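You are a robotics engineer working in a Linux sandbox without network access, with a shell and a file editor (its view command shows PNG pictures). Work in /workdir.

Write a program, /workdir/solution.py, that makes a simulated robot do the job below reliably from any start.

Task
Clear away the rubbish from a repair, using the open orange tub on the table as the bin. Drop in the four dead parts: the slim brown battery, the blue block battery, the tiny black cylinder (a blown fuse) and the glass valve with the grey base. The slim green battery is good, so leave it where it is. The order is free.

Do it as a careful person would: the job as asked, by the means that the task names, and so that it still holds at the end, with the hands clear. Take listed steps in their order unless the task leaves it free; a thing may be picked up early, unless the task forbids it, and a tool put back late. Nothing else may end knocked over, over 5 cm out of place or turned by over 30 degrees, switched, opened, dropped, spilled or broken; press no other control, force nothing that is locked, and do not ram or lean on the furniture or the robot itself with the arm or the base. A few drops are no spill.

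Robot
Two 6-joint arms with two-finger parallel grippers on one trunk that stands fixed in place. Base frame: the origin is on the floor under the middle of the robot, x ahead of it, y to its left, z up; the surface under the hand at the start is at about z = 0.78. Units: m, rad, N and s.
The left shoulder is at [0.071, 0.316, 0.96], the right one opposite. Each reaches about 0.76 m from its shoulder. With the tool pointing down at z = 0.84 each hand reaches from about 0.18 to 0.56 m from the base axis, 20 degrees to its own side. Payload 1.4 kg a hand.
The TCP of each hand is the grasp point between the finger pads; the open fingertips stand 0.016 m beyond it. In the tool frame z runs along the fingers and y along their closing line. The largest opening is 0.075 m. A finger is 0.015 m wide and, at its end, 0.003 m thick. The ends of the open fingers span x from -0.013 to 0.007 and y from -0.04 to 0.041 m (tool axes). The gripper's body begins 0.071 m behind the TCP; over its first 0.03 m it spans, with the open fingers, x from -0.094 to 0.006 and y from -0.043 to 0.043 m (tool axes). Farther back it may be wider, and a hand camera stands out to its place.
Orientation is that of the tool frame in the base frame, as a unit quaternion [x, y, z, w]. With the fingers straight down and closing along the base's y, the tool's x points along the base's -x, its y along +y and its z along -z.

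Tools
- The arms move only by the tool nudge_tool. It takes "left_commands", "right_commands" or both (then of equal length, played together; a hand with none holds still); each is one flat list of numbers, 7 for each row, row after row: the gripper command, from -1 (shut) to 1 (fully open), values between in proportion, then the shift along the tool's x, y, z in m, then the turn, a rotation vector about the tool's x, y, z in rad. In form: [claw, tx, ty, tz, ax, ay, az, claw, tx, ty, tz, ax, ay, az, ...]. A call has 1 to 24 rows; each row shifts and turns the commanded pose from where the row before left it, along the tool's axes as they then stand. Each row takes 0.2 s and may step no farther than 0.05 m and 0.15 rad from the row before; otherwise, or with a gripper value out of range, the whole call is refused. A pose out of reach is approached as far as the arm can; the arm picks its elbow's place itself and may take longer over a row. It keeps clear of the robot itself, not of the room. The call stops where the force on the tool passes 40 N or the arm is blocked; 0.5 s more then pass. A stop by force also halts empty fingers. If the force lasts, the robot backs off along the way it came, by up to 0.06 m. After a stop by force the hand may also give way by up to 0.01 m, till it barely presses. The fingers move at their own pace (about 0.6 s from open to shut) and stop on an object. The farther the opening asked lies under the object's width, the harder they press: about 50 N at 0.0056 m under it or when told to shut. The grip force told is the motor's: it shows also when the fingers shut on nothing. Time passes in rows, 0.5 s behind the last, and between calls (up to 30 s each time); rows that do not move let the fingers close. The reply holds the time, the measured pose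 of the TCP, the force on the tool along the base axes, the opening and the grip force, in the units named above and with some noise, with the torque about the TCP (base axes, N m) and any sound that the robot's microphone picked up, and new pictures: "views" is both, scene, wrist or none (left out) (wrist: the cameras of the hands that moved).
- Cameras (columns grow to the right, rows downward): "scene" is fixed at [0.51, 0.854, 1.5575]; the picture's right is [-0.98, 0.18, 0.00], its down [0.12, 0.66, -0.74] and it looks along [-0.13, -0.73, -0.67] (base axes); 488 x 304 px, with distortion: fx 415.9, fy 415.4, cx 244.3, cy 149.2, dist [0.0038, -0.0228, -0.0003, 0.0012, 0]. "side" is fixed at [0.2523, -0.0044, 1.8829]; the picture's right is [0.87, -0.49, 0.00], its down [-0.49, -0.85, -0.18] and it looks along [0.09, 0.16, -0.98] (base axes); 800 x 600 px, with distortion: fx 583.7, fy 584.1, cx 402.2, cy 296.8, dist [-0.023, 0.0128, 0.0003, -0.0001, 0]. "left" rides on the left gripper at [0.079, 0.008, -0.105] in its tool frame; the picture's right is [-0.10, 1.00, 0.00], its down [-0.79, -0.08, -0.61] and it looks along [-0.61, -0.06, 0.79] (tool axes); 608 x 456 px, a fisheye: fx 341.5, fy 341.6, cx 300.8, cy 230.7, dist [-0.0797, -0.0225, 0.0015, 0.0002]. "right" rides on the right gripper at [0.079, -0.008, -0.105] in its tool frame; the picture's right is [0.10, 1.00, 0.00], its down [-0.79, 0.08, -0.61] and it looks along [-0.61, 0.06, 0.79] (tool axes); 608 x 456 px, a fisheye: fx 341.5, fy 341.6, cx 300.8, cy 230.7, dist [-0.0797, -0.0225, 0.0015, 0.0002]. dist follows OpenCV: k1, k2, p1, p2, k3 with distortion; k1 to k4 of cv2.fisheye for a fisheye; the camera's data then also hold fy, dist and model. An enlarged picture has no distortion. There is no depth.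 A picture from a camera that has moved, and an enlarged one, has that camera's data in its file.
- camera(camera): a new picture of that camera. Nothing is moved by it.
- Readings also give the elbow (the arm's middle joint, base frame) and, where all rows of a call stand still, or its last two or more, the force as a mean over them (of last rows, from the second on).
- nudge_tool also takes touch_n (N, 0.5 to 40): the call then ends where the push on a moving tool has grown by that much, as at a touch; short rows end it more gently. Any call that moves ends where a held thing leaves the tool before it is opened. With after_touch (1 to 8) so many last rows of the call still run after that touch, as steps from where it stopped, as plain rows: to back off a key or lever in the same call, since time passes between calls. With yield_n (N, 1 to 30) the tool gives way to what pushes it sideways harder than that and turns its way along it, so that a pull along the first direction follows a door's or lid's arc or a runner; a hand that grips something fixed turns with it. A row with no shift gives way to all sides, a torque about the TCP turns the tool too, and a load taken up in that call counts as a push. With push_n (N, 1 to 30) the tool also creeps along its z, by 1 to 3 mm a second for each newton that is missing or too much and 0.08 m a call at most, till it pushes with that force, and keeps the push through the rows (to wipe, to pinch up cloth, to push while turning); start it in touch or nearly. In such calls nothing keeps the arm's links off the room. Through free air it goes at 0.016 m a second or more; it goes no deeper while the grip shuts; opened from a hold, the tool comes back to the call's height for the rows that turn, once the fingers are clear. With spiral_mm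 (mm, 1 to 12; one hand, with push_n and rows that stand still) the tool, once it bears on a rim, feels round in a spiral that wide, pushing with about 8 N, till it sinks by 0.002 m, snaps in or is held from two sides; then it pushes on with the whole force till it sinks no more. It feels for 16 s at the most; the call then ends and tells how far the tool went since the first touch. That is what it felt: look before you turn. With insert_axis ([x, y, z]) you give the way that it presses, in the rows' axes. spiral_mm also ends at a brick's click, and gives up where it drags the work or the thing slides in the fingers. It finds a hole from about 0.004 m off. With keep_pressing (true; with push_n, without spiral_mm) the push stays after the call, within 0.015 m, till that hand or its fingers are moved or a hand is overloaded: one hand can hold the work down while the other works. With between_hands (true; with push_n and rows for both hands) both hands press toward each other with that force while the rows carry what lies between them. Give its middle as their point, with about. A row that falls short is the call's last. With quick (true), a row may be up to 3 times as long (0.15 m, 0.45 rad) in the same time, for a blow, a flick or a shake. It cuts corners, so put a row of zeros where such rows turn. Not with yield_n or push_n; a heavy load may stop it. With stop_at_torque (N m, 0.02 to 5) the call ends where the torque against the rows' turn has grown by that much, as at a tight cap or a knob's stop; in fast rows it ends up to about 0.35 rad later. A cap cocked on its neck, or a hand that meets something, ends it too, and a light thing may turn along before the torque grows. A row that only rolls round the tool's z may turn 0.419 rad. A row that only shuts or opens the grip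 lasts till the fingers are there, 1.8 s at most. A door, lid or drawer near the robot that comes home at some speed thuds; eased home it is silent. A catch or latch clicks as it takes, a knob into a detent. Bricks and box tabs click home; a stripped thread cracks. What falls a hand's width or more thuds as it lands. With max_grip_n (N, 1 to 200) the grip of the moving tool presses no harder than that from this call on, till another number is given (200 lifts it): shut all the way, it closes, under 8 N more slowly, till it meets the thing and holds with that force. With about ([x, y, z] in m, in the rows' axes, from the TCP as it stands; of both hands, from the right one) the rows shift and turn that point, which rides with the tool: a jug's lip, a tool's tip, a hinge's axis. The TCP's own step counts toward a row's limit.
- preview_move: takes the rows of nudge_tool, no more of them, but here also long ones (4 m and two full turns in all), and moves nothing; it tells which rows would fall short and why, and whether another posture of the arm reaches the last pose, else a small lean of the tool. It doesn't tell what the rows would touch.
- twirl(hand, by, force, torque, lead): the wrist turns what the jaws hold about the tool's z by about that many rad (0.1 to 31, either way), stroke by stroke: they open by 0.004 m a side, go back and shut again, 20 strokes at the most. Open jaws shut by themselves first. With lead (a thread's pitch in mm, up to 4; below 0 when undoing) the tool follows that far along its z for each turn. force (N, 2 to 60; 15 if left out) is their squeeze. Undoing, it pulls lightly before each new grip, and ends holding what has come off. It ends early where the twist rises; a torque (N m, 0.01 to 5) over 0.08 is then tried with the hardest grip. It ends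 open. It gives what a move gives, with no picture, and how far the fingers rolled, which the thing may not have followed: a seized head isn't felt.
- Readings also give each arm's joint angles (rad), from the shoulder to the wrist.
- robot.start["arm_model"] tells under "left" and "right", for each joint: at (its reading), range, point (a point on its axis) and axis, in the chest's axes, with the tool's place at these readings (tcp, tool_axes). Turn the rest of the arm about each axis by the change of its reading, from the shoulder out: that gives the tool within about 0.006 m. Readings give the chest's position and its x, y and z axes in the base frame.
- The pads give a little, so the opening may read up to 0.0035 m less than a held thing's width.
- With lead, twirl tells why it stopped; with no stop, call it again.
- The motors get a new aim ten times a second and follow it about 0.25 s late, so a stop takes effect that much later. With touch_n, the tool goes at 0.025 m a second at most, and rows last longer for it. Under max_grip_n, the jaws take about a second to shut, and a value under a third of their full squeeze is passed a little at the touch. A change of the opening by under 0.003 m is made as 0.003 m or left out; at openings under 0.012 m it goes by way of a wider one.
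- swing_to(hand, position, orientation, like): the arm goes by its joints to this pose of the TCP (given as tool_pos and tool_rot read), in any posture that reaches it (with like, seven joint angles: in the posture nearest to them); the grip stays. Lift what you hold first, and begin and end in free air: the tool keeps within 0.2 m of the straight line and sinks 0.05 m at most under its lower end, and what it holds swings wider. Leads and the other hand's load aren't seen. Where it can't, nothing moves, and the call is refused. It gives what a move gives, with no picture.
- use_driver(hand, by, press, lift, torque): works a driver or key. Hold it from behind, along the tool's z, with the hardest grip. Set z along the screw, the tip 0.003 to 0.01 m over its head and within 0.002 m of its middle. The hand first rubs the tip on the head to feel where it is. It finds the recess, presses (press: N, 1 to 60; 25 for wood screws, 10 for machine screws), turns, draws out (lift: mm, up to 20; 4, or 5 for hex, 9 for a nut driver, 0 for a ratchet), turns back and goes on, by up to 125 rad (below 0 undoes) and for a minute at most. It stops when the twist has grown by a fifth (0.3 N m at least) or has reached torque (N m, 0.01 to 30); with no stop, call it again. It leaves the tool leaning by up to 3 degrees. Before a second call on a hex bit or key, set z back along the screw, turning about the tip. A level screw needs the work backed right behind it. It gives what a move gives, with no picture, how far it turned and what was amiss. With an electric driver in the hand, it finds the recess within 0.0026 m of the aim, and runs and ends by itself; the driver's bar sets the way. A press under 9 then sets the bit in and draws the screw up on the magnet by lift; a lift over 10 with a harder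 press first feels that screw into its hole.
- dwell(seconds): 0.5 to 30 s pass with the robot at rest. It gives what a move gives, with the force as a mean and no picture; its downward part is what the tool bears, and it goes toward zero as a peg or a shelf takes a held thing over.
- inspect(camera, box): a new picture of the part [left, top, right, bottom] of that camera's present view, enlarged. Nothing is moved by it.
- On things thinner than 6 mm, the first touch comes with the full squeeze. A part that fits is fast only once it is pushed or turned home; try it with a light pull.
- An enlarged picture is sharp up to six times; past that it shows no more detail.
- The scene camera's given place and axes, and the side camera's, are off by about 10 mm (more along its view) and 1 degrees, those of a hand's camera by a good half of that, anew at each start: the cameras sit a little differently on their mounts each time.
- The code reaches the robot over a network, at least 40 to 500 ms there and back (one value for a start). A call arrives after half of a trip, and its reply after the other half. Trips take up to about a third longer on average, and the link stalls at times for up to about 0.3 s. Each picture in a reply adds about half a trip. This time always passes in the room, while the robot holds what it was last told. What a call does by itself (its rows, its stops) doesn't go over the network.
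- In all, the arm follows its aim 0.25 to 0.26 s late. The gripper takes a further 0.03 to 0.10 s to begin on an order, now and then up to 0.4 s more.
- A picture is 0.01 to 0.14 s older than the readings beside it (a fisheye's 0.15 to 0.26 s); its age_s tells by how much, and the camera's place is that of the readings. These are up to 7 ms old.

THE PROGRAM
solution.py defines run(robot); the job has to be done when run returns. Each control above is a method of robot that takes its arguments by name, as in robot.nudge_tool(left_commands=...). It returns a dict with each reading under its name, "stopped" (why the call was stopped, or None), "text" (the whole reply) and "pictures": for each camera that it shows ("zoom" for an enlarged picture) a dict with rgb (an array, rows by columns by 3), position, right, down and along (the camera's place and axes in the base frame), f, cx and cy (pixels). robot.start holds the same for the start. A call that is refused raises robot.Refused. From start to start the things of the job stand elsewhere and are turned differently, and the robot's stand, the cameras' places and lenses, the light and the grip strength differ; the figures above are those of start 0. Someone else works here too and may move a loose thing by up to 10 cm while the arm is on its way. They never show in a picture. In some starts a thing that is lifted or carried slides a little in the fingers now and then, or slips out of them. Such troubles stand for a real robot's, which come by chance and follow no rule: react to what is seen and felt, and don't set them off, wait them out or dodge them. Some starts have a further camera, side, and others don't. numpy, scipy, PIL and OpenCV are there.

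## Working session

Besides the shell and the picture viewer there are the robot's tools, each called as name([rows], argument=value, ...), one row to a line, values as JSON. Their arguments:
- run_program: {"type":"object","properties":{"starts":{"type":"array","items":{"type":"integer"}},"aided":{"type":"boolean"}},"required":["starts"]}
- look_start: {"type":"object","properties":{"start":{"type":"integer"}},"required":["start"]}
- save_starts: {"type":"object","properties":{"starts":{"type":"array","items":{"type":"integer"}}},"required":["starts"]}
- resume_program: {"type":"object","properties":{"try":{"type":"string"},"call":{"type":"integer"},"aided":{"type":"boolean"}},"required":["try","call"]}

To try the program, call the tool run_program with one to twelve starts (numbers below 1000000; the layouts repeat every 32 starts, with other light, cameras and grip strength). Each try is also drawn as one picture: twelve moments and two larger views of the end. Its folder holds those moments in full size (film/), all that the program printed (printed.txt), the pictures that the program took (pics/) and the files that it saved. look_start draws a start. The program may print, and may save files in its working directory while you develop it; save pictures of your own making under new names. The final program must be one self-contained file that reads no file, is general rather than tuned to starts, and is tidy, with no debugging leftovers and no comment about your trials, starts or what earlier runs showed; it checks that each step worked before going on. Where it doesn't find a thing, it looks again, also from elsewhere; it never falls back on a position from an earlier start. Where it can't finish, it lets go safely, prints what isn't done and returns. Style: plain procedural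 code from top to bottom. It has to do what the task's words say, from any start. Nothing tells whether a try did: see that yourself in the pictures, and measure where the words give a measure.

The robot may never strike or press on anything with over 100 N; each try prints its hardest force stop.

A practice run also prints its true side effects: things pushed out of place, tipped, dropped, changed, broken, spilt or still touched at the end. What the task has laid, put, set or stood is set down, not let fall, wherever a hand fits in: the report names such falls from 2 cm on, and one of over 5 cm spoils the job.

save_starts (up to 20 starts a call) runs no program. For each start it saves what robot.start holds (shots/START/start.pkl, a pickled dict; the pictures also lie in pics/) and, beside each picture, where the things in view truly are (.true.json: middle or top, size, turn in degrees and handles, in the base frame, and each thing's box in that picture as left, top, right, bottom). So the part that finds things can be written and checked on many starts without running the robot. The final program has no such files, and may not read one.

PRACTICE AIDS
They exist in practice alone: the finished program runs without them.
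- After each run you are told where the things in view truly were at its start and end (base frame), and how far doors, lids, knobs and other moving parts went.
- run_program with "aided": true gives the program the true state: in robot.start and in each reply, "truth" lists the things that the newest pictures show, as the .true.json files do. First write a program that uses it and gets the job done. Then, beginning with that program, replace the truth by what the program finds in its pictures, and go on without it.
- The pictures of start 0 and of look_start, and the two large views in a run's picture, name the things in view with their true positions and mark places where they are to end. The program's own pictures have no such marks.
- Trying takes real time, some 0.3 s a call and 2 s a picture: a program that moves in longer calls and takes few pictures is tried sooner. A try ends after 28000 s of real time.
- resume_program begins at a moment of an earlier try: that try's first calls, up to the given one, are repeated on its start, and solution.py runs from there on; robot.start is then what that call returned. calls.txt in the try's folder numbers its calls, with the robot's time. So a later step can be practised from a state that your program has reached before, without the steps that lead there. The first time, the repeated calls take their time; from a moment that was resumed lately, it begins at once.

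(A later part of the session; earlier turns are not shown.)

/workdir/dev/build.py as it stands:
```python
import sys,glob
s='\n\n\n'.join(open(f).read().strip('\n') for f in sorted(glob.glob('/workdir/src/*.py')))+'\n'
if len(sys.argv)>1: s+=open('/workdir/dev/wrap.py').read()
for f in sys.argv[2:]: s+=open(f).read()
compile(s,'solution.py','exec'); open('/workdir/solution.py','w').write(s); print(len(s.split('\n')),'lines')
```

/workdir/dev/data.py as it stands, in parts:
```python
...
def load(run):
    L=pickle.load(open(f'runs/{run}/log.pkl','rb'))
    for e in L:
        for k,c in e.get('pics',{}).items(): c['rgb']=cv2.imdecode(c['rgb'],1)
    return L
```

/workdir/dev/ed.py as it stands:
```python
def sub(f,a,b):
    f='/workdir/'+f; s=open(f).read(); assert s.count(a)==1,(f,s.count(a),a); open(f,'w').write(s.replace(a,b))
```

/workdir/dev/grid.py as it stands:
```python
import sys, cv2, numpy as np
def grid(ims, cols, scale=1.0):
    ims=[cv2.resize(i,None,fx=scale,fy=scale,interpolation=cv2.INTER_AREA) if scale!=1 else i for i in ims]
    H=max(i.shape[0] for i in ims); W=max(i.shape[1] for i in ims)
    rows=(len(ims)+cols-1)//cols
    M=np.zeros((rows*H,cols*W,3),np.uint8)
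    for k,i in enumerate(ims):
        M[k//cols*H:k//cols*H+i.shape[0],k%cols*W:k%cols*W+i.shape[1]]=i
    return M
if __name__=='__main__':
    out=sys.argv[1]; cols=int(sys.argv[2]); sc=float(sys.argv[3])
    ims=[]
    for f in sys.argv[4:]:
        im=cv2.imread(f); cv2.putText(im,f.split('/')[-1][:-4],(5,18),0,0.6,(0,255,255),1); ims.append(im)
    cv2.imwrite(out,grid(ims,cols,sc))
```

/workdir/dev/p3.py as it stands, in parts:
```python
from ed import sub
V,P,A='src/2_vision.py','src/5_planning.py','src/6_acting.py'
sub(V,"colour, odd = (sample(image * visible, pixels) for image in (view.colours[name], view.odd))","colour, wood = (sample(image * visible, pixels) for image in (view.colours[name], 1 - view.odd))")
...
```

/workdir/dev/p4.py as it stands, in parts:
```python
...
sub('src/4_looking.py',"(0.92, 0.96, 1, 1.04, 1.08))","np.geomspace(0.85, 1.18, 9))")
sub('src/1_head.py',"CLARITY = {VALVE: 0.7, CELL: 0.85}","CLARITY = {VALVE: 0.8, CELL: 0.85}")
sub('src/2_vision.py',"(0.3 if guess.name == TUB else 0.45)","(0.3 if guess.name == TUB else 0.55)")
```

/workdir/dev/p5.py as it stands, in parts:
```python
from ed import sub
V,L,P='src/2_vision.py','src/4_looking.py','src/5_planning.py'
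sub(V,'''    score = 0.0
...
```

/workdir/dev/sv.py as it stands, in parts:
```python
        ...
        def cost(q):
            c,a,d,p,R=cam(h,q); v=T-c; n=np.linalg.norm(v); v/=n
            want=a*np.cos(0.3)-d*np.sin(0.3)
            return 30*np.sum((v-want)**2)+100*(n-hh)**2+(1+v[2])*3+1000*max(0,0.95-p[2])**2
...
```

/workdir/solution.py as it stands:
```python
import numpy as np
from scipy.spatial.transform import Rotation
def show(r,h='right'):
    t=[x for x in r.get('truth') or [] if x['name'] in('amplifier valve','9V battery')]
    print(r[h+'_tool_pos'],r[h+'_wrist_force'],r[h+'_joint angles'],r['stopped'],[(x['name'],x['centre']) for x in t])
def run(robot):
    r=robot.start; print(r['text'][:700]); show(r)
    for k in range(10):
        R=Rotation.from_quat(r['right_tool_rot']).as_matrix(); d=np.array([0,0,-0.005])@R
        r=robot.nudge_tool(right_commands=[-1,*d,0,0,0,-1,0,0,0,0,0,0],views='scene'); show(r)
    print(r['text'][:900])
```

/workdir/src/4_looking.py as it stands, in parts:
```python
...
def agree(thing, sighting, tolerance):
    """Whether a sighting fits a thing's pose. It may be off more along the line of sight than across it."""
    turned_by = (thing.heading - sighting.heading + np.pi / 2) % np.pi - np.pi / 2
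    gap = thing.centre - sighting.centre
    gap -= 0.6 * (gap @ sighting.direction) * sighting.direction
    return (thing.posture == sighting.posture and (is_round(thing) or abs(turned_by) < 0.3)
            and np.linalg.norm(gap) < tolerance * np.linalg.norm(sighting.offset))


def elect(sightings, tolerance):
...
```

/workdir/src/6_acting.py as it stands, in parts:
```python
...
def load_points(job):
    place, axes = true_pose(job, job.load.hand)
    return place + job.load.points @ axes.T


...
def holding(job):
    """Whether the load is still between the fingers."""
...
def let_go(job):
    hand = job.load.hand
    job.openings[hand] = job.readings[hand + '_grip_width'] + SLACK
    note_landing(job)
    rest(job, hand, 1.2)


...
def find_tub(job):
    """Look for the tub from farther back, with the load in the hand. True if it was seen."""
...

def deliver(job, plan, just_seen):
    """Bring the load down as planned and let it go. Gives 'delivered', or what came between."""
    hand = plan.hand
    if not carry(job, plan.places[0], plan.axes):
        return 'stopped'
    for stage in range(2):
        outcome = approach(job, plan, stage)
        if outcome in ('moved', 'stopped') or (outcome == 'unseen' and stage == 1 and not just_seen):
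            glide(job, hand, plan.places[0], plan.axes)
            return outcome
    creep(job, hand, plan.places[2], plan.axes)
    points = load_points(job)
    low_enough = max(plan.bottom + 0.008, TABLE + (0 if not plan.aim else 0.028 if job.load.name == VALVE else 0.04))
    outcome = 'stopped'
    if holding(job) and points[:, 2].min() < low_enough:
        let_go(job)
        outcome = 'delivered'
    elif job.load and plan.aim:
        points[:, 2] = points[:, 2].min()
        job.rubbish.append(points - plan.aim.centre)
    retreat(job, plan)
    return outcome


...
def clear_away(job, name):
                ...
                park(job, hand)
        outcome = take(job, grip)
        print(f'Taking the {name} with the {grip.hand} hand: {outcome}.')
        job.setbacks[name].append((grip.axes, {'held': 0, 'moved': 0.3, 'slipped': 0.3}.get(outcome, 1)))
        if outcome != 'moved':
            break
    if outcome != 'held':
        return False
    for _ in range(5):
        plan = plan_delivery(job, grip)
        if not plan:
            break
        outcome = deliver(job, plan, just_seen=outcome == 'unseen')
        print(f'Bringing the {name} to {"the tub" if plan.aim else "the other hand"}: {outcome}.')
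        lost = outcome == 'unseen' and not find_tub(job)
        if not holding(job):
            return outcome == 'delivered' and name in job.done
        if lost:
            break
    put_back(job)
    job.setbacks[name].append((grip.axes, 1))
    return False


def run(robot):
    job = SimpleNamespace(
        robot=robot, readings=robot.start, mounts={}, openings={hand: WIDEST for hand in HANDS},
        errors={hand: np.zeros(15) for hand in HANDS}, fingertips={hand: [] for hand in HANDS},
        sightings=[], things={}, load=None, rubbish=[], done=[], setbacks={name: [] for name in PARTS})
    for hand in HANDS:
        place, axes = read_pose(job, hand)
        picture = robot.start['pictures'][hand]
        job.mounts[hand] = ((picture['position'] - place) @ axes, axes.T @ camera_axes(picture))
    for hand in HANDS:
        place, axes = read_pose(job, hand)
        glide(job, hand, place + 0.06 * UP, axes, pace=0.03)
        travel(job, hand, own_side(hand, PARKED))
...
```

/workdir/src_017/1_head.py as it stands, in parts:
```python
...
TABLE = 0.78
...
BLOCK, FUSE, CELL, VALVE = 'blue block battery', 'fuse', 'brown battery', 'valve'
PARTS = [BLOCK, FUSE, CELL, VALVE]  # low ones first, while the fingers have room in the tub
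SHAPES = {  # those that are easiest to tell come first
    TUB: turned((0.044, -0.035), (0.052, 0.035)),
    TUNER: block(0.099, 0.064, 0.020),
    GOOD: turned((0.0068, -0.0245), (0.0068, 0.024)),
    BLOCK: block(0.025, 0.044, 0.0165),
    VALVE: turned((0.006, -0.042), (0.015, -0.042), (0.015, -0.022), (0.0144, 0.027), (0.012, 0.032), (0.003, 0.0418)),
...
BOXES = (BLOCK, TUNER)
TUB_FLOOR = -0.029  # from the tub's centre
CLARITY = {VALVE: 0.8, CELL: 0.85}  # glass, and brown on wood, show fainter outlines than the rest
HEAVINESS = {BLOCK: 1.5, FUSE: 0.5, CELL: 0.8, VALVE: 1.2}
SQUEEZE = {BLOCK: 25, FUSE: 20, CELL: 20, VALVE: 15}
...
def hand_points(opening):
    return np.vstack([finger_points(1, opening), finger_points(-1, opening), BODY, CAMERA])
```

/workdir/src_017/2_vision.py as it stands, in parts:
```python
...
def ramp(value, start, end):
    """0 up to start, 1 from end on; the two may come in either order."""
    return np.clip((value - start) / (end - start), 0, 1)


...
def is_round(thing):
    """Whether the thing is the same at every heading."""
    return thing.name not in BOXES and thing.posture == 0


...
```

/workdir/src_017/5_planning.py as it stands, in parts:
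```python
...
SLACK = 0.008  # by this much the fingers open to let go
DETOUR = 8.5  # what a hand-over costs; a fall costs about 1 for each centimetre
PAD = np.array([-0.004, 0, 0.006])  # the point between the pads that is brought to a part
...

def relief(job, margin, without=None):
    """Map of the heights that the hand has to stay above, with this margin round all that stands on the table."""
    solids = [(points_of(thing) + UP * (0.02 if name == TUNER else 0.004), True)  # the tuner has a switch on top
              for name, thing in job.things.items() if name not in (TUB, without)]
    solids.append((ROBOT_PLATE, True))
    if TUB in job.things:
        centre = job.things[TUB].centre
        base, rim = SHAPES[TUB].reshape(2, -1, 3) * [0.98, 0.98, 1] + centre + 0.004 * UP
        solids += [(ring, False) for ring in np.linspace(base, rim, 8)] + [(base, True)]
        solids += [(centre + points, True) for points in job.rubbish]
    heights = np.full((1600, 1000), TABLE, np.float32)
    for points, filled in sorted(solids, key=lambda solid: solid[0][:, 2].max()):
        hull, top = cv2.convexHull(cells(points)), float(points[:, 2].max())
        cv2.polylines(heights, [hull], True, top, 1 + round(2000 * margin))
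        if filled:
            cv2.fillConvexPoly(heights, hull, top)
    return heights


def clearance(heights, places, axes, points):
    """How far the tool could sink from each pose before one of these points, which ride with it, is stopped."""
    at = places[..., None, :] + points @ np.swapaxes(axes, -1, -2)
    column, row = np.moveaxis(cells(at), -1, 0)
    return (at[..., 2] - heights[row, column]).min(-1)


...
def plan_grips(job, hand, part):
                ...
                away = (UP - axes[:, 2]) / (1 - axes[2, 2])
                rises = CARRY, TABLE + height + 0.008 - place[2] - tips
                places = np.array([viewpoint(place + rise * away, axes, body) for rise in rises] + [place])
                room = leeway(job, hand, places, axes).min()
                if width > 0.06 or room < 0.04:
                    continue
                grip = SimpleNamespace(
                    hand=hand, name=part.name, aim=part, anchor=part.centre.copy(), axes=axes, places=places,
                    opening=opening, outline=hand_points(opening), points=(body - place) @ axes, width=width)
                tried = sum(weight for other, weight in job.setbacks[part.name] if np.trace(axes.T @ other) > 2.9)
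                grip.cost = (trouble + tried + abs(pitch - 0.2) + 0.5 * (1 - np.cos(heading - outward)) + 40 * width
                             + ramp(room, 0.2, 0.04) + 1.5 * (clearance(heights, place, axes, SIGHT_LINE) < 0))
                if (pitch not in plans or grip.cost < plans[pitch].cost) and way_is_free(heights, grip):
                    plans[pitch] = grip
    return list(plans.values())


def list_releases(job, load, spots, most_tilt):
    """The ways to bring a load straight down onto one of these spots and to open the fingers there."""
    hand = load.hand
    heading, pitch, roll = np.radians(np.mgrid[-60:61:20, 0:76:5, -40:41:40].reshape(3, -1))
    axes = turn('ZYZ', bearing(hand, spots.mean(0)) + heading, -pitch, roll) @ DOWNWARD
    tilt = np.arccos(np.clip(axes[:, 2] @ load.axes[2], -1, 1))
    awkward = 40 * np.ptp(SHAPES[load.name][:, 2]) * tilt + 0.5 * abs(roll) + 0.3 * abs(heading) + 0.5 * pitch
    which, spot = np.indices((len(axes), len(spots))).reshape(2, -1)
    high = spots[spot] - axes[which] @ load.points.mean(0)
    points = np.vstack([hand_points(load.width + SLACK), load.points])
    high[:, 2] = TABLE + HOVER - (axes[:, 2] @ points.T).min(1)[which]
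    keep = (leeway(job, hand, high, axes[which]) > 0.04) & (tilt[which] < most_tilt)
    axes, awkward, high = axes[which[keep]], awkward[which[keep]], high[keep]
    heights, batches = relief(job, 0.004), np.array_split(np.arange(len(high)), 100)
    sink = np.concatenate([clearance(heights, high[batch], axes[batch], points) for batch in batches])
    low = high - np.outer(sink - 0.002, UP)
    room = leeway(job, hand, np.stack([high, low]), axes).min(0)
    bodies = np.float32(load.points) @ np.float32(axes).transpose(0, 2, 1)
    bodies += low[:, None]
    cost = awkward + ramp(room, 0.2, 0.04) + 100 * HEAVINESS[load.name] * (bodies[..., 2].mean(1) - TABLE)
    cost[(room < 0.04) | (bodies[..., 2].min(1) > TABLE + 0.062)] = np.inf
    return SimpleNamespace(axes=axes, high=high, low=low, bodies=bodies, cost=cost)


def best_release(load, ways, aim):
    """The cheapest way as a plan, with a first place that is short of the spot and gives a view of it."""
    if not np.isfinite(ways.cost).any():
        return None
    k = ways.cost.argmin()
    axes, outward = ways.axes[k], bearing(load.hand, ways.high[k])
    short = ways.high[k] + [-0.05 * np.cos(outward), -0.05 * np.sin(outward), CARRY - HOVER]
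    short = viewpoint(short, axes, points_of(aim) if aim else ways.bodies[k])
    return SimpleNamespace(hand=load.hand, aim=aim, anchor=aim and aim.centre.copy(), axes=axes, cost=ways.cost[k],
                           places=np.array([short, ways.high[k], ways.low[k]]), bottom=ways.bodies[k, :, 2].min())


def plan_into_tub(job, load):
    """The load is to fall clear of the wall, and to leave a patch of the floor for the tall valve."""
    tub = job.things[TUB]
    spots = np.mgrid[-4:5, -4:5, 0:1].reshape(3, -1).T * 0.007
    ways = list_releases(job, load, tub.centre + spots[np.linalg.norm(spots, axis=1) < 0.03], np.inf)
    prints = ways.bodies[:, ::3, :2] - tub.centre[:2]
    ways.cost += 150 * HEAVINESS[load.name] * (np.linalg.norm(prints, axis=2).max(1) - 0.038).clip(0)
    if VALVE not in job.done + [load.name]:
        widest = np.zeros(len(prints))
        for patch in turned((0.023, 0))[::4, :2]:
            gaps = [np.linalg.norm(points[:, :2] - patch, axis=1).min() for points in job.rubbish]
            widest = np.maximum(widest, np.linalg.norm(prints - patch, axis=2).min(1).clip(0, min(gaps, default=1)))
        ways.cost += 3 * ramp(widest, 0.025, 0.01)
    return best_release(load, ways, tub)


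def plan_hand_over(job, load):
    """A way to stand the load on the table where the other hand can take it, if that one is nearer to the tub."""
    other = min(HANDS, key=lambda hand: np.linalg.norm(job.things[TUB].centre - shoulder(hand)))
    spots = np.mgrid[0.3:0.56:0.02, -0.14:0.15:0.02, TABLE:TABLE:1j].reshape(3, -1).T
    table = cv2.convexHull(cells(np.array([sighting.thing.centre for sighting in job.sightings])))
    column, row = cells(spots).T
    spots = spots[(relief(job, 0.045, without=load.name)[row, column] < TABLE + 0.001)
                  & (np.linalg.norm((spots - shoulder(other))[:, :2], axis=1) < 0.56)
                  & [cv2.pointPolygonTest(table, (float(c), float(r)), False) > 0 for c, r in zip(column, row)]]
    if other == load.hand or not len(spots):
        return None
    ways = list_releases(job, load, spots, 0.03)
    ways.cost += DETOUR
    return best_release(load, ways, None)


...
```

```bash
cd /workdir && python3 dev/build.py && (cd dev && python3 plan1.py 7 9 19 20 27 22 13 0 > p_before.txt; cat p_before.txt) && PYTHONPATH=dev python3 - <<'E'
from ed import sub
sub('src/1_head.py',"""TUB_FLOOR = -0.029  # from the tub's centre
""","""TUB_FLOOR = -0.029  # from the tub's centre
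RIM = TABLE + 0.07
""")
sub('src/4_looking.py',"""    gap -= 0.6 * (gap @ sighting.direction) * sighting.direction
    return (thing.posture == sighting.posture and (is_round(thing) or abs(turned_by) < 0.3)
            and np.linalg.norm(gap) < tolerance * np.linalg.norm(sighting.offset))
""","""    gap -= 0.6 * (gap @ sighting.direction) * sighting.direction
    distance = max(np.linalg.norm(sighting.offset), 2 * np.ptp(SHAPES[thing.name]))
    return (thing.posture == sighting.posture and (is_round(thing) or abs(turned_by) < 0.3)
            and np.linalg.norm(gap) < tolerance * distance)
""")
f='src/5_planning.py'
sub(f,"""DETOUR = 8.5 ""","""PILE = 0.024  # parts in the tub tumble down to about this height; what stands higher is found by feel
DETOUR = 8.5 """)
sub(f,"def relief(job, margin, without=None):","def relief(job, margin, without=None, pile=PILE):")
sub(f,"""        solids += [(centre + points, True) for points in job.rubbish]
""","""        solids += [(np.minimum(centre + points, [np.inf, np.inf, TABLE + pile]), True) for points in job.rubbish]
""")
sub(f,"""opening=opening, outline=hand_points(opening), points=(body - place) @ axes, width=width)""",
"""opening=opening, outline=hand_points(opening), points=(body - place) @ axes, width=width, bumps=[])""")
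sub(f,"""    cost[(room < 0.04) | (bodies[..., 2].min(1) > TABLE + 0.062)] = np.inf
    return SimpleNamespace(axes=axes, high=high, low=low, bodies=bodies, cost=cost)
""","""    cost[room < 0.04] = np.inf
    return SimpleNamespace(axes=axes, high=high, low=low, bodies=bodies, bottom=bodies[..., 2].min(1), cost=cost)
""")
sub(f,"bottom=ways.bodies[k, :, 2].min())","bottom=ways.bottom[k])")
sub(f,'''    """The load is to fall clear of the wall, and to leave a patch of the floor for the tall valve."""
''','''    """Let go under the rim, clear of the wall and of other parts, and leave a patch of the floor for the tall valve."""
''')
sub(f,"""    ways.cost += 150 * HEAVINESS[load.name] * (np.linalg.norm(prints, axis=2).max(1) - 0.038).clip(0)
""","""    in_wall = np.linalg.norm(prints, axis=2).max(1) - 0.038
    in_pile = 0.002 - clearance(relief(job, 0.004, pile=np.inf), ways.low, ways.axes, load.points[::3])
    ways.cost += HEAVINESS[load.name] * (150 * in_wall.clip(0) + 100 * in_pile.clip(0, 0.025))
    ways.cost += np.select([ways.bottom < RIM - 0.008, ways.bottom < RIM + 0.02], [0, 2 * DETOUR], np.inf)
    for bump in load.bumps:
        ways.cost += 3 * ramp(np.linalg.norm(prints.mean(1) - bump, axis=1), 0.025, 0.01)
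""")
sub(f,'''    """A way to stand the load on the table where the other hand can take it, if that one is nearer to the tub."""''',
'''    """A way to stand the load, just once, where the other hand can take it, if that one is nearer to the tub."""''')
sub(f,"""    if other == load.hand or not len(spots):
        return None
    ways = list_releases(job, load, spots, 0.03)
    ways.cost += DETOUR
""","""    if other == load.hand or load.name in job.handed_over or not len(spots):
        return None
    ways = list_releases(job, load, spots, 0.03)
    ways.cost += np.where(ways.bottom < TABLE + 0.008, DETOUR, np.inf)
""")
f='src/6_acting.py'
sub(f,'''def deliver(job, plan, just_seen):''','''def is_down(job, plan):
    """Whether the load is low enough to be let go. If it has slid in the fingers, it lands sooner than planned."""
    heights = load_points(job)[:, 2]
    in_tub = plan.aim and heights.min() < RIM - 0.008 and heights.mean() < RIM + 0.008 * len(job.load.bumps)
    return in_tub or heights.min() < max(plan.bottom + 0.008, TABLE + 0.02)


def deliver(job, plan, just_seen):''')
sub(f,"""    points = load_points(job)
    low_enough = max(plan.bottom + 0.008, TABLE + (0 if not plan.aim else 0.028 if job.load.name == VALVE else 0.04))
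    outcome = 'stopped'
    if holding(job) and points[:, 2].min() < low_enough:
        let_go(job)
        outcome = 'delivered'
    elif job.load and plan.aim:
        points[:, 2] = points[:, 2].min()
        job.rubbish.append(points - plan.aim.centre)
""","""    outcome = 'stopped'
    if holding(job) and is_down(job, plan):
        let_go(job)
        outcome = 'delivered'
    elif job.load and plan.aim:
        job.load.bumps.append((load_points(job).mean(0) - plan.aim.centre)[:2])
""")
sub(f,"""    for _ in range(5):
        plan = plan_delivery""","""    for _ in range(8):
        plan = plan_delivery""")
sub(f,"""        lost = outcome == 'unseen' and not find_tub(job)
""","""        if outcome == 'delivered' and not plan.aim:
            job.handed_over.append(name)
        lost = outcome == 'unseen' and not find_tub(job)
""")
sub(f,"""        sightings=[], things={}, load=None, rubbish=[], done=[], setbacks={name: [] for name in PARTS})""",
"""        sightings=[], things={}, load=None, rubbish=[], handed_over=[], done=[],
        setbacks={name: [] for name in PARTS})""")
E
python3 dev/build.py; awk 'length>120{print FILENAME": "FNR": "length}' solution.py; grep -n "def blank" -A4 dev/base.py
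```

```text
1193 lines
1208 lines
16:def blank(): return SimpleNamespace(robot=Fake(),errors={h:np.zeros(15) for h in HANDS},mounts={},load=None,sightings=[],fingertips={h:[] for h in HANDS},things={},rubbish=[],done=[],setbacks={n:[] for n in PARTS},openings={})
17-def mkjob(run,st):
18-    job=blank(); job.readings=st
19-    for h in HANDS:
20-        c=pic(f'{run}/pics/000_{h}.png'); p,R=read_pose(job,h); job.mounts[h]=((c['position']-p)@R,R.T@camera_axes(c))Traceback (most recent call last):
  File "/workdir/dev/plan1.py", line 1, in <module>
    from base import *
  File "/workdir/dev/base.py", line 4, in <module>
    np.set_printoptions(precision=3,suppress=True,linewidth=200)
    ^^
NameError: name 'np' is not defined
```

```bash
cd /workdir && head -5 dev/base.py; sed -i 's/rubbish=\[\],done=\[\]/rubbish=[],handed_over=[],done=[]/' dev/base.py
mv src src_new && cp -r src_017 src && python3 dev/plan1.py 7 9 19 20 27 22 13 0 > dev/p_before.txt; rm -r src && mv src_new src && /usr/bin/env bash -c 'time python3 dev/plan1.py 7 9 19 20 27 22 13 0 > dev/p_after.txt'; paste -d'\n' dev/p_before.txt dev/p_after.txt
```

```text
import sys,time,glob,json,pickle,os; sys.path.insert(0,'dev')
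from grid import grid
for f in sorted(glob.glob('src/*.py')): exec(compile(open(f).read(),f,'exec'))
np.set_printoptions(precision=3,suppress=True,linewidth=200)
NAME={'dead battery tub':TUB,'tuner':TUNER,'rechargeable cell':GOOD,'9V battery':BLOCK,'fuse carrier':FUSE,'leaked alkaline cell':CELL,'amplifier valve':VALVE}
7 blue RELAY l[ 0.54 -0.02] | blue r g45 c2.4 r55/10 b43 14,7 | fuse r g35 c1.0 r55/20 b33 14,7 | brow r g55 c1.3 r60/5 b28 21,-14 | valv r g50 c1.9 r50/0 b11 -21,-7 6s
7 blue RELAY l[ 0.54 -0.02] | blue r g45 c2.4 r55/10 b43 14,7 | fuse r g35 c1.0 r55/20 b33 14,7 | brow r g55 c1.3 r60/5 b26 21,-14 | valv r g50 c1.9 r50/0 b11 -21,-7 5s
9 blue l g50 c2.4 r50/0 b42 14,-7 | fuse l g50 c1.3 r50/0 b25 21,-14 | brow l g50 c1.2 r50/0 b25 0,-14 | valv l g60 c2.1 r50/10 b6 -14,7 10s
9 blue l g50 c2.4 r50/0 b42 14,-7 | fuse l g50 c1.3 r50/0 b25 21,-14 | brow l g50 c1.2 r50/0 b25 0,-14 | valv l g60 c2.1 r55/5 b7 -14,7 10s
19 blue l g45 c2.0 r45/0 b39 0,-14 | fuse l g45 c1.2 r45/0 b26 14,-14 | brow l g40 c1.0 r40/0 b25 -14,0 | valv r g60 c2.0 r65/5 b13 14,14 9s
19 blue l g45 c2.0 r45/0 b39 0,-14 | fuse l g45 c1.2 r45/0 b26 14,-14 | brow l g40 c1.0 r40/0 b25 -14,0 | valv r g60 c2.0 r65/5 b13 14,14 10s
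20 blue l g35 c2.4 r50/15 b42 0,-14 | fuse l g50 c1.3 r55/5 b34 14,-7 | brow l g50 c1.2 r50/0 b29 -7,-14 | valv r g65 c2.1 r65/0 b13 7,21 3s
20 blue l g35 c2.4 r50/15 b42 0,-14 | fuse l g50 c1.3 r55/5 b34 14,-7 | brow l g55 c1.3 r60/5 b22 28,7 | valv r g60 c2.0 r65/5 b15 0,21 4s
27 blue l g50 c1.7 r50/0 b47 0,-14 | fuse l g50 c1.3 r55/5 b34 14,-7 | brow l g55 c1.3 r60/5 b24 28,7 | valv r g65 c2.1 r70/5 b16 0,21 7s
27 blue l g50 c1.7 r50/0 b47 0,-14 | fuse l g50 c1.3 r55/5 b34 14,-7 | brow l g55 c1.3 r60/5 b22 28,7 | valv r g65 c2.1 r70/5 b16 0,21 8s
22 blue l g45 c1.8 r45/0 b39 7,7 | fuse l g50 c1.3 r50/0 b25 28,-7 | brow l g45 c1.1 r45/0 b25 0,7 | valv l g55 c2.0 r55/0 b25 -7,-21 7s
22 blue l g45 c1.8 r45/0 b39 7,7 | fuse l g50 c1.3 r50/0 b25 28,-7 | brow l g45 c1.1 r45/0 b25 0,7 | valv l g55 c2.0 r55/0 b25 -7,-21 7s
13 blue r g40 c2.4 r55/15 b43 14,7 | fuse r g40 c1.1 r50/10 b34 7,7 | brow r g55 c1.3 r55/0 b25 28,0 | valv r g50 c1.9 r50/0 b11 -21,-7 10s
13 blue r g40 c2.4 r55/15 b43 14,7 | fuse r g40 c1.1 r50/10 b34 7,7 | brow r g55 c1.3 r55/0 b25 28,0 | valv r g50 c1.9 r50/0 b11 -21,-7 10s
0 blue l g15 c1.1 r15/10 b9 0,14 | fuse l g15 c0.7 r15/0 b25 0,7 | brow l g30 c0.9 r30/0 b7 14,-21 | valv l g20 c1.3 r20/0 b26 -14,-21 21s
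0 blue l g15 c1.1 r15/10 b9 0,14 | fuse l g15 c0.7 r15/0 b25 0,7 | brow l g30 c0.9 r30/0 b7 14,-21 | valv l g20 c1.3 r20/0 b26 -14,-21 21s
real	1m16.364s
user	1m22.749s
sys	0m0.949s
```

```bash
cd /workdir
cat > dev/forget.py <<'E'

# practice only: forget the pile, so that parts land on each other
_clear=clear_away
def clear_away(job,name):
    job.rubbish.clear()
    return _clear(job,name)
E
python3 dev/build.py dev dev/forget.py
```

```text
1277 lines
```

run_program(starts=[231,233,251,244,225], aided=true)

```text
start 231: the program ran to its end; ended at 638 s after 387 calls; force stops 0; side effects: none; picture: runs/020_start231/film.png
truly, at the start (base frame, m): leaked alkaline cell middle [0.499, 0.117, 0.805], turned -65.0 degrees; dead battery tub middle [0.701, -0.081, 0.815], turned -116.0 degrees; fuse carrier middle [0.594, -0.013, 0.793], turned 53.0 degrees; amplifier valve middle [0.585, -0.216, 0.822], turned 40.0 degrees; 9V battery middle [0.555, 0.108, 0.788], turned 63.0 degrees; tuner power switch middle [0.499, 0.466, 0.812], turned to -24.0 degrees (shut -24.0, open 24.0); mixer mic mute button middle [0.42, -0.529, 0.843], slid to -0.0 (shut 0.0, open 0.002); tuner middle [0.5, 0.5, 0.79], turned -90.0 degrees; mixer mic pan knob middle [0.467, -0.535, 0.849], turned to 135.0 degrees (shut 0.0, open 270.0); mixer mic fader middle [0.31, -0.535, 0.847], slid to 0.0 (shut 0.0, open 0.075); mixer mic low knob middle [0.519, -0.535, 0.849], turned to 135.0 degrees (shut 0.0, open 270.0); mixer synth mute button middle [0.42, -0.581, 0.843], slid to -0.0 (shut 0.0, open 0.002); mixer mic high knob middle [0.571, -0.535, 0.849], turned to 135.0 degrees (shut 0.0, open 270.0); mixer synth pan knob middle [0.467, -0.587, 0.849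], turned to 135.0 degrees (shut 0.0, open 270.0); mixer synth low knob middle [0.519, -0.587, 0.849], turned to 135.0 degrees (shut 0.0, open 270.0); mixer mic gain knob middle [0.623, -0.535, 0.849], turned to 135.0 degrees (shut 0.0, open 270.0)
truly, at the end (base frame, m): leaked alkaline cell middle [0.688, -0.104, 0.791], turned -121.0 degrees; dead battery tub middle [0.703, -0.08, 0.815], turned -115.0 degrees; fuse carrier middle [0.719, -0.054, 0.816], turned 97.0 degrees; amplifier valve middle [0.702, -0.067, 0.825], turned 91.0 degrees; 9V battery middle [0.723, -0.072, 0.792], turned 22.0 degrees; mixer mic fader middle [0.31, -0.535, 0.847], slid to 0.0 (shut 0.0, open 0.075); mixer synth fader middle [0.31, -0.587, 0.847], slid to 0.0 (shut 0.0, open 0.075); mixer drums fader middle [0.31, -0.639, 0.847], slid to 0.0 (shut 0.0, open 0.075); mixer tone fader middle [0.31, -0.691, 0.847], slid to 0.0 (shut 0.0, open 0.075); mixer mic mute button middle [0.42, -0.529, 0.843], slid to -0.0 (shut 0.0, open 0.002); mixer synth mute button middle [0.42, -0.581, 0.843], slid to -0.0 (shut 0.0, open 0.002); mixer vinyl fader middle [0.31, -0.743, 0.847], slid to 0.0 (shut 0.0, open 0.075); mixer drums mute button middle [0.42, -0.633, 0.843], slid to -0.0 (shut 0.0, open 0.002); mixer tone mute button middle [0.42, -0.685, 0.843], slid to -0.0 (shut 0.0, open 0.002); mixer mic pan knob middle [0.467, -0.535, 0.849], turned to 135.0 degrees (shut 0.0, open 270.0); mixer synth pan knob middle [0.467, -0.587, 0.849], turned to 135.0 degrees (shut 0.0, open 270.0)
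truly, parts that move: tuner power switch turns from -24 (shut) to 24 (open) degrees: -24 at the start, -24 to -24 on the way, -24 at the end; mixer mic mute button slides from 0 (shut) to 2 (open) mm: -0 at the start, -0 to -0 on the way, -0 at the end; mixer mic pan knob turns from 0 (shut) to 270 (open) degrees: 135 at the start, 135 to 135 on the way, 135 at the end; mixer mic fader slides from 0 (shut) to 75 (open) mm: 0 at the start, 0 to 0 on the way, 0 at the end; mixer mic low knob turns from 0 (shut) to 270 (open) degrees: 135 at the start, 135 to 135 on the way, 135 at the end; mixer synth mute button slides from 0 (shut) to 2 (open) mm: -0 at the start, -0 to -0 on the way, -0 at the end; mixer mic high knob turns from 0 (shut) to 270 (open) degrees: 135 at the start, 135 to 135 on the way, 135 at the end; mixer synth pan knob turns from 0 (shut) to 270 (open) degrees: 135 at the start, 135 to 135 on the way, 135 at the end
Taking the blue block battery with the left hand: held.
Bringing the blue block battery to the other hand: delivered.
Taking the blue block battery with the right hand: held.
Bringing the blue block battery to the tub: delivered.
Taking the fuse with the right hand: held.
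Bringing the fuse to the tub: delivered.
Taking the brown battery with the right hand: held.
Bringing the brown battery to the tub: delivered.
Taking the valve with the right hand: held.
Bringing the valve to the tub: delivered.
The blue block battery is in the tub.
The fuse is in the tub.
The brown battery is in the tub.
The valve is in the tub.

start 233: the program ran to its end; ended at 457 s after 304 calls; force stops 0; side effects: none; picture: runs/020_start233/film.png
truly, at the start (base frame, m): leaked alkaline cell middle [0.536, 0.029, 0.805], turned -51.0 degrees; dead battery tub middle [0.637, 0.01, 0.815], turned -132.0 degrees; fuse carrier middle [0.438, -0.111, 0.793], turned -28.0 degrees; amplifier valve middle [0.634, -0.11, 0.822], turned -59.0 degrees; 9V battery middle [0.444, 0.124, 0.788], turned -11.0 degrees; mixer mic low knob middle [0.419, -0.485, 0.849], turned to 135.0 degrees (shut 0.0, open 270.0); mixer mic pan knob middle [0.367, -0.485, 0.849], turned to 135.0 degrees (shut 0.0, open 270.0); mixer mic mute button middle [0.32, -0.479, 0.843], slid to -0.0 (shut 0.0, open 0.002); mixer mic high knob middle [0.471, -0.485, 0.849], turned to 135.0 degrees (shut 0.0, open 270.0); mixer mic gain knob middle [0.523, -0.485, 0.849], turned to 135.0 degrees (shut 0.0, open 270.0); tuner power switch middle [0.399, 0.516, 0.812], turned to -24.0 degrees (shut -24.0, open 24.0); mixer synth low knob middle [0.419, -0.537, 0.849], turned to 135.0 degrees (shut 0.0, open 270.0); mixer synth pan knob middle [0.367, -0.537, 0.849], turned to 135.0 degrees (shut 0.0, open 270.0); mixer synth mute button middle [0.32, -0.531, 0.843], slid to -0.0 (shut 0.0, open 0.002); mixer synth high knob middle [0.471, -0.537, 0.849], turned to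 135.0 degrees (shut 0.0, open 270.0); tuner middle [0.4, 0.55, 0.79], turned -90.0 degrees
truly, at the end (base frame, m): leaked alkaline cell middle [0.646, -0.018, 0.791], turned 112.0 degrees; dead battery tub middle [0.636, 0.009, 0.815], turned -133.0 degrees; fuse carrier middle [0.664, 0.018, 0.797], turned -28.0 degrees; amplifier valve middle [0.629, 0.004, 0.843], turned -50.0 degrees; 9V battery middle [0.624, 0.016, 0.792], turned -52.0 degrees; mixer synth fader middle [0.21, -0.537, 0.847], slid to 0.0 (shut 0.0, open 0.075); mixer drums fader middle [0.21, -0.589, 0.847], slid to 0.0 (shut 0.0, open 0.075); mixer mic fader middle [0.21, -0.485, 0.847], slid to 0.0 (shut 0.0, open 0.075); mixer tone fader middle [0.21, -0.641, 0.847], slid to 0.0 (shut 0.0, open 0.075); mixer synth mute button middle [0.32, -0.531, 0.843], slid to -0.0 (shut 0.0, open 0.002); mixer drums mute button middle [0.32, -0.583, 0.843], slid to -0.0 (shut 0.0, open 0.002); mixer mic mute button middle [0.32, -0.479, 0.843], slid to -0.0 (shut 0.0, open 0.002); mixer tone mute button middle [0.32, -0.635, 0.843], slid to -0.0 (shut 0.0, open 0.002); mixer synth pan knob middle [0.367, -0.537, 0.849], turned to 135.0 degrees (shut 0.0, open 270.0); mixer vinyl fader middle [0.21, -0.693, 0.847], slid to 0.0 (shut 0.0, open 0.075); mixer drums pan knob middle [0.367, -0.589, 0.849], turned to 135.0 degrees (shut 0.0, open 270.0)
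truly, parts that move: mixer mic low knob turns from 0 (shut) to 270 (open) degrees: 135 at the start, 135 to 135 on the way, 135 at the end; mixer mic pan knob turns from 0 (shut) to 270 (open) degrees: 135 at the start, 135 to 135 on the way, 135 at the end; mixer mic mute button slides from 0 (shut) to 2 (open) mm: -0 at the start, -0 to -0 on the way, -0 at the end; mixer mic high knob turns from 0 (shut) to 270 (open) degrees: 135 at the start, 135 to 135 on the way, 135 at the end; mixer mic gain knob turns from 0 (shut) to 270 (open) degrees: 135 at the start, 135 to 135 on the way, 135 at the end; tuner power switch turns from -24 (shut) to 24 (open) degrees: -24 at the start, -24 to -24 on the way, -24 at the end; mixer synth low knob turns from 0 (shut) to 270 (open) degrees: 135 at the start, 135 to 135 on the way, 135 at the end; mixer synth pan knob turns from 0 (shut) to 270 (open) degrees: 135 at the start, 135 to 135 on the way, 135 at the end
Taking the blue block battery with the right hand: held.
Bringing the blue block battery to the tub: stopped.
Bringing the blue block battery to the tub: delivered.
Taking the fuse with the right hand: held.
Bringing the fuse to the tub: delivered.
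Taking the brown battery with the right hand: held.
Bringing the brown battery to the tub: delivered.
Taking the valve with the right hand: held.
Bringing the valve to the tub: delivered.
The blue block battery is in the tub.
The fuse is in the tub.
The brown battery is in the tub.
The valve is in the tub.

start 251: the program ran to its end; ended at 461 s after 298 calls; force stops 0; side effects: none; picture: runs/020_start251/film.png
truly, at the start (base frame, m): leaked alkaline cell middle [0.468, 0.031, 0.805], turned 79.0 degrees; dead battery tub middle [0.685, 0.061, 0.815], turned -120.0 degrees; fuse carrier middle [0.376, 0.005, 0.793], turned -77.0 degrees; amplifier valve middle [0.642, -0.216, 0.822], turned 168.0 degrees; 9V battery middle [0.53, 0.125, 0.788], turned 56.0 degrees; mixer mic mute button middle [0.37, -0.429, 0.843], slid to -0.0 (shut 0.0, open 0.002); mixer mic pan knob middle [0.417, -0.435, 0.849], turned to 135.0 degrees (shut 0.0, open 270.0); mixer mic low knob middle [0.469, -0.435, 0.849], turned to 135.0 degrees (shut 0.0, open 270.0); mixer synth mute button middle [0.37, -0.481, 0.843], slid to -0.0 (shut 0.0, open 0.002); mixer mic high knob middle [0.521, -0.435, 0.849], turned to 135.0 degrees (shut 0.0, open 270.0); mixer synth pan knob middle [0.417, -0.487, 0.849], turned to 135.0 degrees (shut 0.0, open 270.0); mixer mic fader middle [0.26, -0.435, 0.847], slid to 0.0 (shut 0.0, open 0.075); mixer synth low knob middle [0.469, -0.487, 0.849], turned to 135.0 degrees (shut 0.0, open 270.0); mixer mic gain knob middle [0.573, -0.435, 0.849], turned to 135.0 degrees (shut 0.0, open 270.0); mixer synth high knob middle [0.521, -0.487, 0.849], turned to 135.0 degrees (shut 0.0, open 270.0); mixer synth fader middle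 [0.26, -0.487, 0.847], slid to 0.0 (shut 0.0, open 0.075)
truly, at the end (base frame, m): leaked alkaline cell middle [0.682, 0.088, 0.791], turned -84.0 degrees; dead battery tub middle [0.686, 0.06, 0.815], turned -120.0 degrees; fuse carrier middle [0.718, 0.053, 0.797], turned -19.0 degrees; amplifier valve middle [0.693, 0.049, 0.82], turned -178.0 degrees; 9V battery middle [0.679, 0.042, 0.792], turned 63.0 degrees; mixer drums fader middle [0.26, -0.539, 0.847], slid to 0.0 (shut 0.0, open 0.075); mixer tone fader middle [0.26, -0.591, 0.847], slid to 0.0 (shut 0.0, open 0.075); mixer synth fader middle [0.26, -0.487, 0.847], slid to 0.0 (shut 0.0, open 0.075); mixer vinyl fader middle [0.26, -0.643, 0.847], slid to 0.0 (shut 0.0, open 0.075); mixer mic fader middle [0.26, -0.435, 0.847], slid to 0.0 (shut 0.0, open 0.075); mixer tape fader middle [0.26, -0.695, 0.847], slid to 0.0 (shut 0.0, open 0.075); mixer tone mute button middle [0.37, -0.585, 0.843], slid to -0.0 (shut 0.0, open 0.002); mixer drums mute button middle [0.37, -0.533, 0.843], slid to -0.0 (shut 0.0, open 0.002); mixer vinyl mute button middle [0.37, -0.637, 0.843], slid to -0.0 (shut 0.0, open 0.002); mixer synth mute button middle [0.37, -0.481, 0.843], slid to -0.0 (shut 0.0, open 0.002); mixer drums pan knob middle [0.417, -0.539, 0.849], turned to 135.0 degrees (shut 0.0, open 270.0)
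truly, parts that move: mixer mic mute button slides from 0 (shut) to 2 (open) mm: -0 at the start, -0 to -0 on the way, -0 at the end; mixer mic pan knob turns from 0 (shut) to 270 (open) degrees: 135 at the start, 135 to 135 on the way, 135 at the end; mixer mic low knob turns from 0 (shut) to 270 (open) degrees: 135 at the start, 135 to 135 on the way, 135 at the end; mixer synth mute button slides from 0 (shut) to 2 (open) mm: -0 at the start, -0 to -0 on the way, -0 at the end; mixer mic high knob turns from 0 (shut) to 270 (open) degrees: 135 at the start, 135 to 135 on the way, 135 at the end; mixer synth pan knob turns from 0 (shut) to 270 (open) degrees: 135 at the start, 135 to 135 on the way, 135 at the end; mixer mic fader slides from 0 (shut) to 75 (open) mm: 0 at the start, 0 to 0 on the way, 0 at the end; mixer synth low knob turns from 0 (shut) to 270 (open) degrees: 135 at the start, 135 to 135 on the way, 135 at the end
Taking the blue block battery with the left hand: held.
Bringing the blue block battery to the tub: delivered.
Taking the fuse with the left hand: held.
Bringing the fuse to the tub: delivered.
Taking the brown battery with the left hand: held.
Bringing the brown battery to the tub: delivered.
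Taking the valve with the right hand: held.
Bringing the valve to the tub: delivered.
The blue block battery is in the tub.
The fuse is in the tub.
The brown battery is in the tub.
The valve is in the tub.

start 244: the program ran to its end; ended at 515 s after 342 calls; force stops 0; side effects: none; picture: runs/020_start244/film.png
truly, at the start (base frame, m): leaked alkaline cell middle [0.57, 0.239, 0.805], turned 150.0 degrees; dead battery tub middle [0.677, 0.039, 0.815], turned -9.0 degrees; fuse carrier middle [0.636, -0.062, 0.793], turned -120.0 degrees; amplifier valve middle [0.734, -0.108, 0.822], turned -31.0 degrees; 9V battery middle [0.659, 0.147, 0.788], turned 56.0 degrees; mixer mic mute button middle [0.37, -0.479, 0.843], slid to -0.0 (shut 0.0, open 0.002); mixer mic pan knob middle [0.417, -0.485, 0.849], turned to 135.0 degrees (shut 0.0, open 270.0); mixer mic low knob middle [0.469, -0.485, 0.849], turned to 135.0 degrees (shut 0.0, open 270.0); mixer mic high knob middle [0.521, -0.485, 0.849], turned to 135.0 degrees (shut 0.0, open 270.0); mixer mic fader middle [0.26, -0.485, 0.847], slid to 0.0 (shut 0.0, open 0.075); tuner power switch middle [0.449, 0.516, 0.812], turned to -24.0 degrees (shut -24.0, open 24.0); mixer synth mute button middle [0.37, -0.531, 0.843], slid to -0.0 (shut 0.0, open 0.002); mixer synth pan knob middle [0.417, -0.537, 0.849], turned to 135.0 degrees (shut 0.0, open 270.0); mixer synth low knob middle [0.469, -0.537, 0.849], turned to 135.0 degrees (shut 0.0, open 270.0); mixer mic gain knob middle [0.573, -0.485, 0.849], turned to 135.0 degrees (shut 0.0, open 270.0); mixer synth high knob middle [0.521, -0.537, 0.849], turned to 135.0 degrees (shut 0.0, open 270.0)
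truly, at the end (base frame, m): leaked alkaline cell middle [0.699, 0.053, 0.826], turned 153.0 degrees; dead battery tub middle [0.678, 0.04, 0.815], turned -9.0 degrees; fuse carrier middle [0.68, 0.012, 0.792], turned 178.0 degrees; amplifier valve middle [0.672, 0.037, 0.843], turned -17.0 degrees; 9V battery middle [0.681, 0.046, 0.792], turned 83.0 degrees; mixer synth fader middle [0.26, -0.537, 0.847], slid to 0.0 (shut 0.0, open 0.075); mixer drums fader middle [0.26, -0.589, 0.847], slid to 0.0 (shut 0.0, open 0.075); mixer mic fader middle [0.26, -0.485, 0.847], slid to 0.0 (shut 0.0, open 0.075); mixer tone fader middle [0.26, -0.641, 0.847], slid to 0.0 (shut 0.0, open 0.075); mixer vinyl fader middle [0.26, -0.693, 0.847], slid to 0.0 (shut 0.0, open 0.075); mixer drums mute button middle [0.37, -0.583, 0.843], slid to -0.0 (shut 0.0, open 0.002); mixer synth mute button middle [0.37, -0.531, 0.843], slid to -0.0 (shut 0.0, open 0.002); mixer tone mute button middle [0.37, -0.635, 0.843], slid to -0.0 (shut 0.0, open 0.002); mixer mic mute button middle [0.37, -0.479, 0.843], slid to -0.0 (shut 0.0, open 0.002); mixer tape fader middle [0.26, -0.745, 0.847], slid to 0.0 (shut 0.0, open 0.075); mixer synth pan knob middle [0.417, -0.537, 0.849], turned to 135.0 degrees (shut 0.0, open 270.0)
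truly, parts that move: mixer mic mute button slides from 0 (shut) to 2 (open) mm: -0 at the start, -0 to -0 on the way, -0 at the end; mixer mic pan knob turns from 0 (shut) to 270 (open) degrees: 135 at the start, 135 to 135 on the way, 135 at the end; mixer mic low knob turns from 0 (shut) to 270 (open) degrees: 135 at the start, 135 to 135 on the way, 135 at the end; mixer mic high knob turns from 0 (shut) to 270 (open) degrees: 135 at the start, 135 to 135 on the way, 135 at the end; mixer mic fader slides from 0 (shut) to 75 (open) mm: 0 at the start, 0 to 0 on the way, 0 at the end; tuner power switch turns from -24 (shut) to 24 (open) degrees: -24 at the start, -24 to -24 on the way, -24 at the end; mixer synth mute button slides from 0 (shut) to 2 (open) mm: -0 at the start, -0 to -0 on the way, -0 at the end; mixer synth pan knob turns from 0 (shut) to 270 (open) degrees: 135 at the start, 135 to 135 on the way, 135 at the end
Taking the blue block battery with the left hand: held.
Bringing the blue block battery to the tub: delivered.
Taking the fuse with the left hand: held.
Bringing the fuse to the tub: delivered.
Taking the brown battery with the left hand: held.
Bringing the brown battery to the tub: stopped.
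Bringing the brown battery to the tub: delivered.
Taking the valve with the right hand: held.
Bringing the valve to the tub: stopped.
Bringing the valve to the tub: delivered.
The blue block battery is in the tub.
The fuse is in the tub.
The brown battery is in the tub.
The valve is in the tub.

start 225: the program ran to its end; ended at 599 s after 364 calls; force stops 0; side effects: none; picture: runs/020_start225/film.png
truly, at the start (base frame, m): leaked alkaline cell middle [0.422, 0.175, 0.805], turned -133.0 degrees; dead battery tub middle [0.419, -0.002, 0.815], turned -142.0 degrees; fuse carrier middle [0.301, -0.214, 0.793], turned -159.0 degrees; amplifier valve middle [0.328, -0.148, 0.822], turned 96.0 degrees; 9V battery middle [0.301, 0.033, 0.788], turned 38.0 degrees; tuner power switch middle [0.399, 0.466, 0.812], turned to -24.0 degrees (shut -24.0, open 24.0); rechargeable cell middle [0.491, 0.14, 0.805], turned 180.0 degrees; tuner middle [0.4, 0.5, 0.79], turned -90.0 degrees; mixer mic low knob middle [0.419, -0.535, 0.849], turned to 135.0 degrees (shut 0.0, open 270.0); mixer mic pan knob middle [0.367, -0.535, 0.849], turned to 135.0 degrees (shut 0.0, open 270.0); mixer mic mute button middle [0.32, -0.529, 0.843], slid to -0.0 (shut 0.0, open 0.002); mixer mic high knob middle [0.471, -0.535, 0.849], turned to 135.0 degrees (shut 0.0, open 270.0); mixer mic gain knob middle [0.523, -0.535, 0.849], turned to 135.0 degrees (shut 0.0, open 270.0); mixer synth low knob middle [0.419, -0.587, 0.849], turned to 135.0 degrees (shut 0.0, open 270.0); mixer synth pan knob middle [0.367, -0.587, 0.849], turned to 135.0 degrees (shut 0.0, open 270.0); mixer synth high knob middle [0.471, -0.587, 0.849], turned to 135.0 degrees (shut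 0.0, open 270.0)
truly, at the end (base frame, m): leaked alkaline cell middle [0.409, -0.01, 0.835], turned -156.0 degrees; dead battery tub middle [0.419, -0.002, 0.815], turned -142.0 degrees; fuse carrier middle [0.413, -0.012, 0.797], turned -136.0 degrees; amplifier valve middle [0.413, 0.013, 0.843], turned 104.0 degrees; 9V battery middle [0.424, 0.015, 0.792], turned 51.0 degrees; mixer mic fader middle [0.21, -0.535, 0.847], slid to 0.0 (shut 0.0, open 0.075); mixer synth fader middle [0.21, -0.587, 0.847], slid to 0.0 (shut 0.0, open 0.075); mixer drums fader middle [0.21, -0.639, 0.847], slid to 0.0 (shut 0.0, open 0.075); mixer synth mute button middle [0.32, -0.581, 0.843], slid to -0.0 (shut 0.0, open 0.002); mixer mic mute button middle [0.32, -0.529, 0.843], slid to -0.0 (shut 0.0, open 0.002); mixer drums mute button middle [0.32, -0.633, 0.843], slid to -0.0 (shut 0.0, open 0.002); mixer tone fader middle [0.21, -0.691, 0.847], slid to 0.0 (shut 0.0, open 0.075); mixer mic pan knob middle [0.367, -0.535, 0.849], turned to 135.0 degrees (shut 0.0, open 270.0); mixer synth pan knob middle [0.367, -0.587, 0.849], turned to 135.0 degrees (shut 0.0, open 270.0); mixer drums pan knob middle [0.367, -0.639, 0.849], turned to 135.0 degrees (shut 0.0, open 270.0); mixer tone mute button middle [0.32, -0.685, 0.843], slid to -0.0 (shut 0.0, open 0.002)
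truly, parts that move: tuner power switch turns from -24 (shut) to 24 (open) degrees: -24 at the start, -24 to -24 on the way, -24 at the end; mixer mic low knob turns from 0 (shut) to 270 (open) degrees: 135 at the start, 135 to 135 on the way, 135 at the end; mixer mic pan knob turns from 0 (shut) to 270 (open) degrees: 135 at the start, 135 to 135 on the way, 135 at the end; mixer mic mute button slides from 0 (shut) to 2 (open) mm: -0 at the start, -0 to -0 on the way, -0 at the end; mixer mic high knob turns from 0 (shut) to 270 (open) degrees: 135 at the start, 135 to 135 on the way, 135 at the end; mixer mic gain knob turns from 0 (shut) to 270 (open) degrees: 135 at the start, 135 to 135 on the way, 135 at the end; mixer synth low knob turns from 0 (shut) to 270 (open) degrees: 135 at the start, 135 to 135 on the way, 135 at the end; mixer synth pan knob turns from 0 (shut) to 270 (open) degrees: 135 at the start, 135 to 135 on the way, 135 at the end
Taking the blue block battery with the left hand: held.
Bringing the blue block battery to the tub: delivered.
Taking the fuse with the right hand: unseen.
Taking the fuse with the right hand: held.
Bringing the fuse to the tub: delivered.
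Taking the brown battery with the left hand: held.
Bringing the brown battery to the tub: delivered.
Taking the valve with the right hand: held.
Bringing the valve to the tub: stopped.
Bringing the valve to the tub: delivered.
The blue block battery is in the tub.
The fuse is in the tub.
The brown battery is in the tub.
The valve is in the tub.
```

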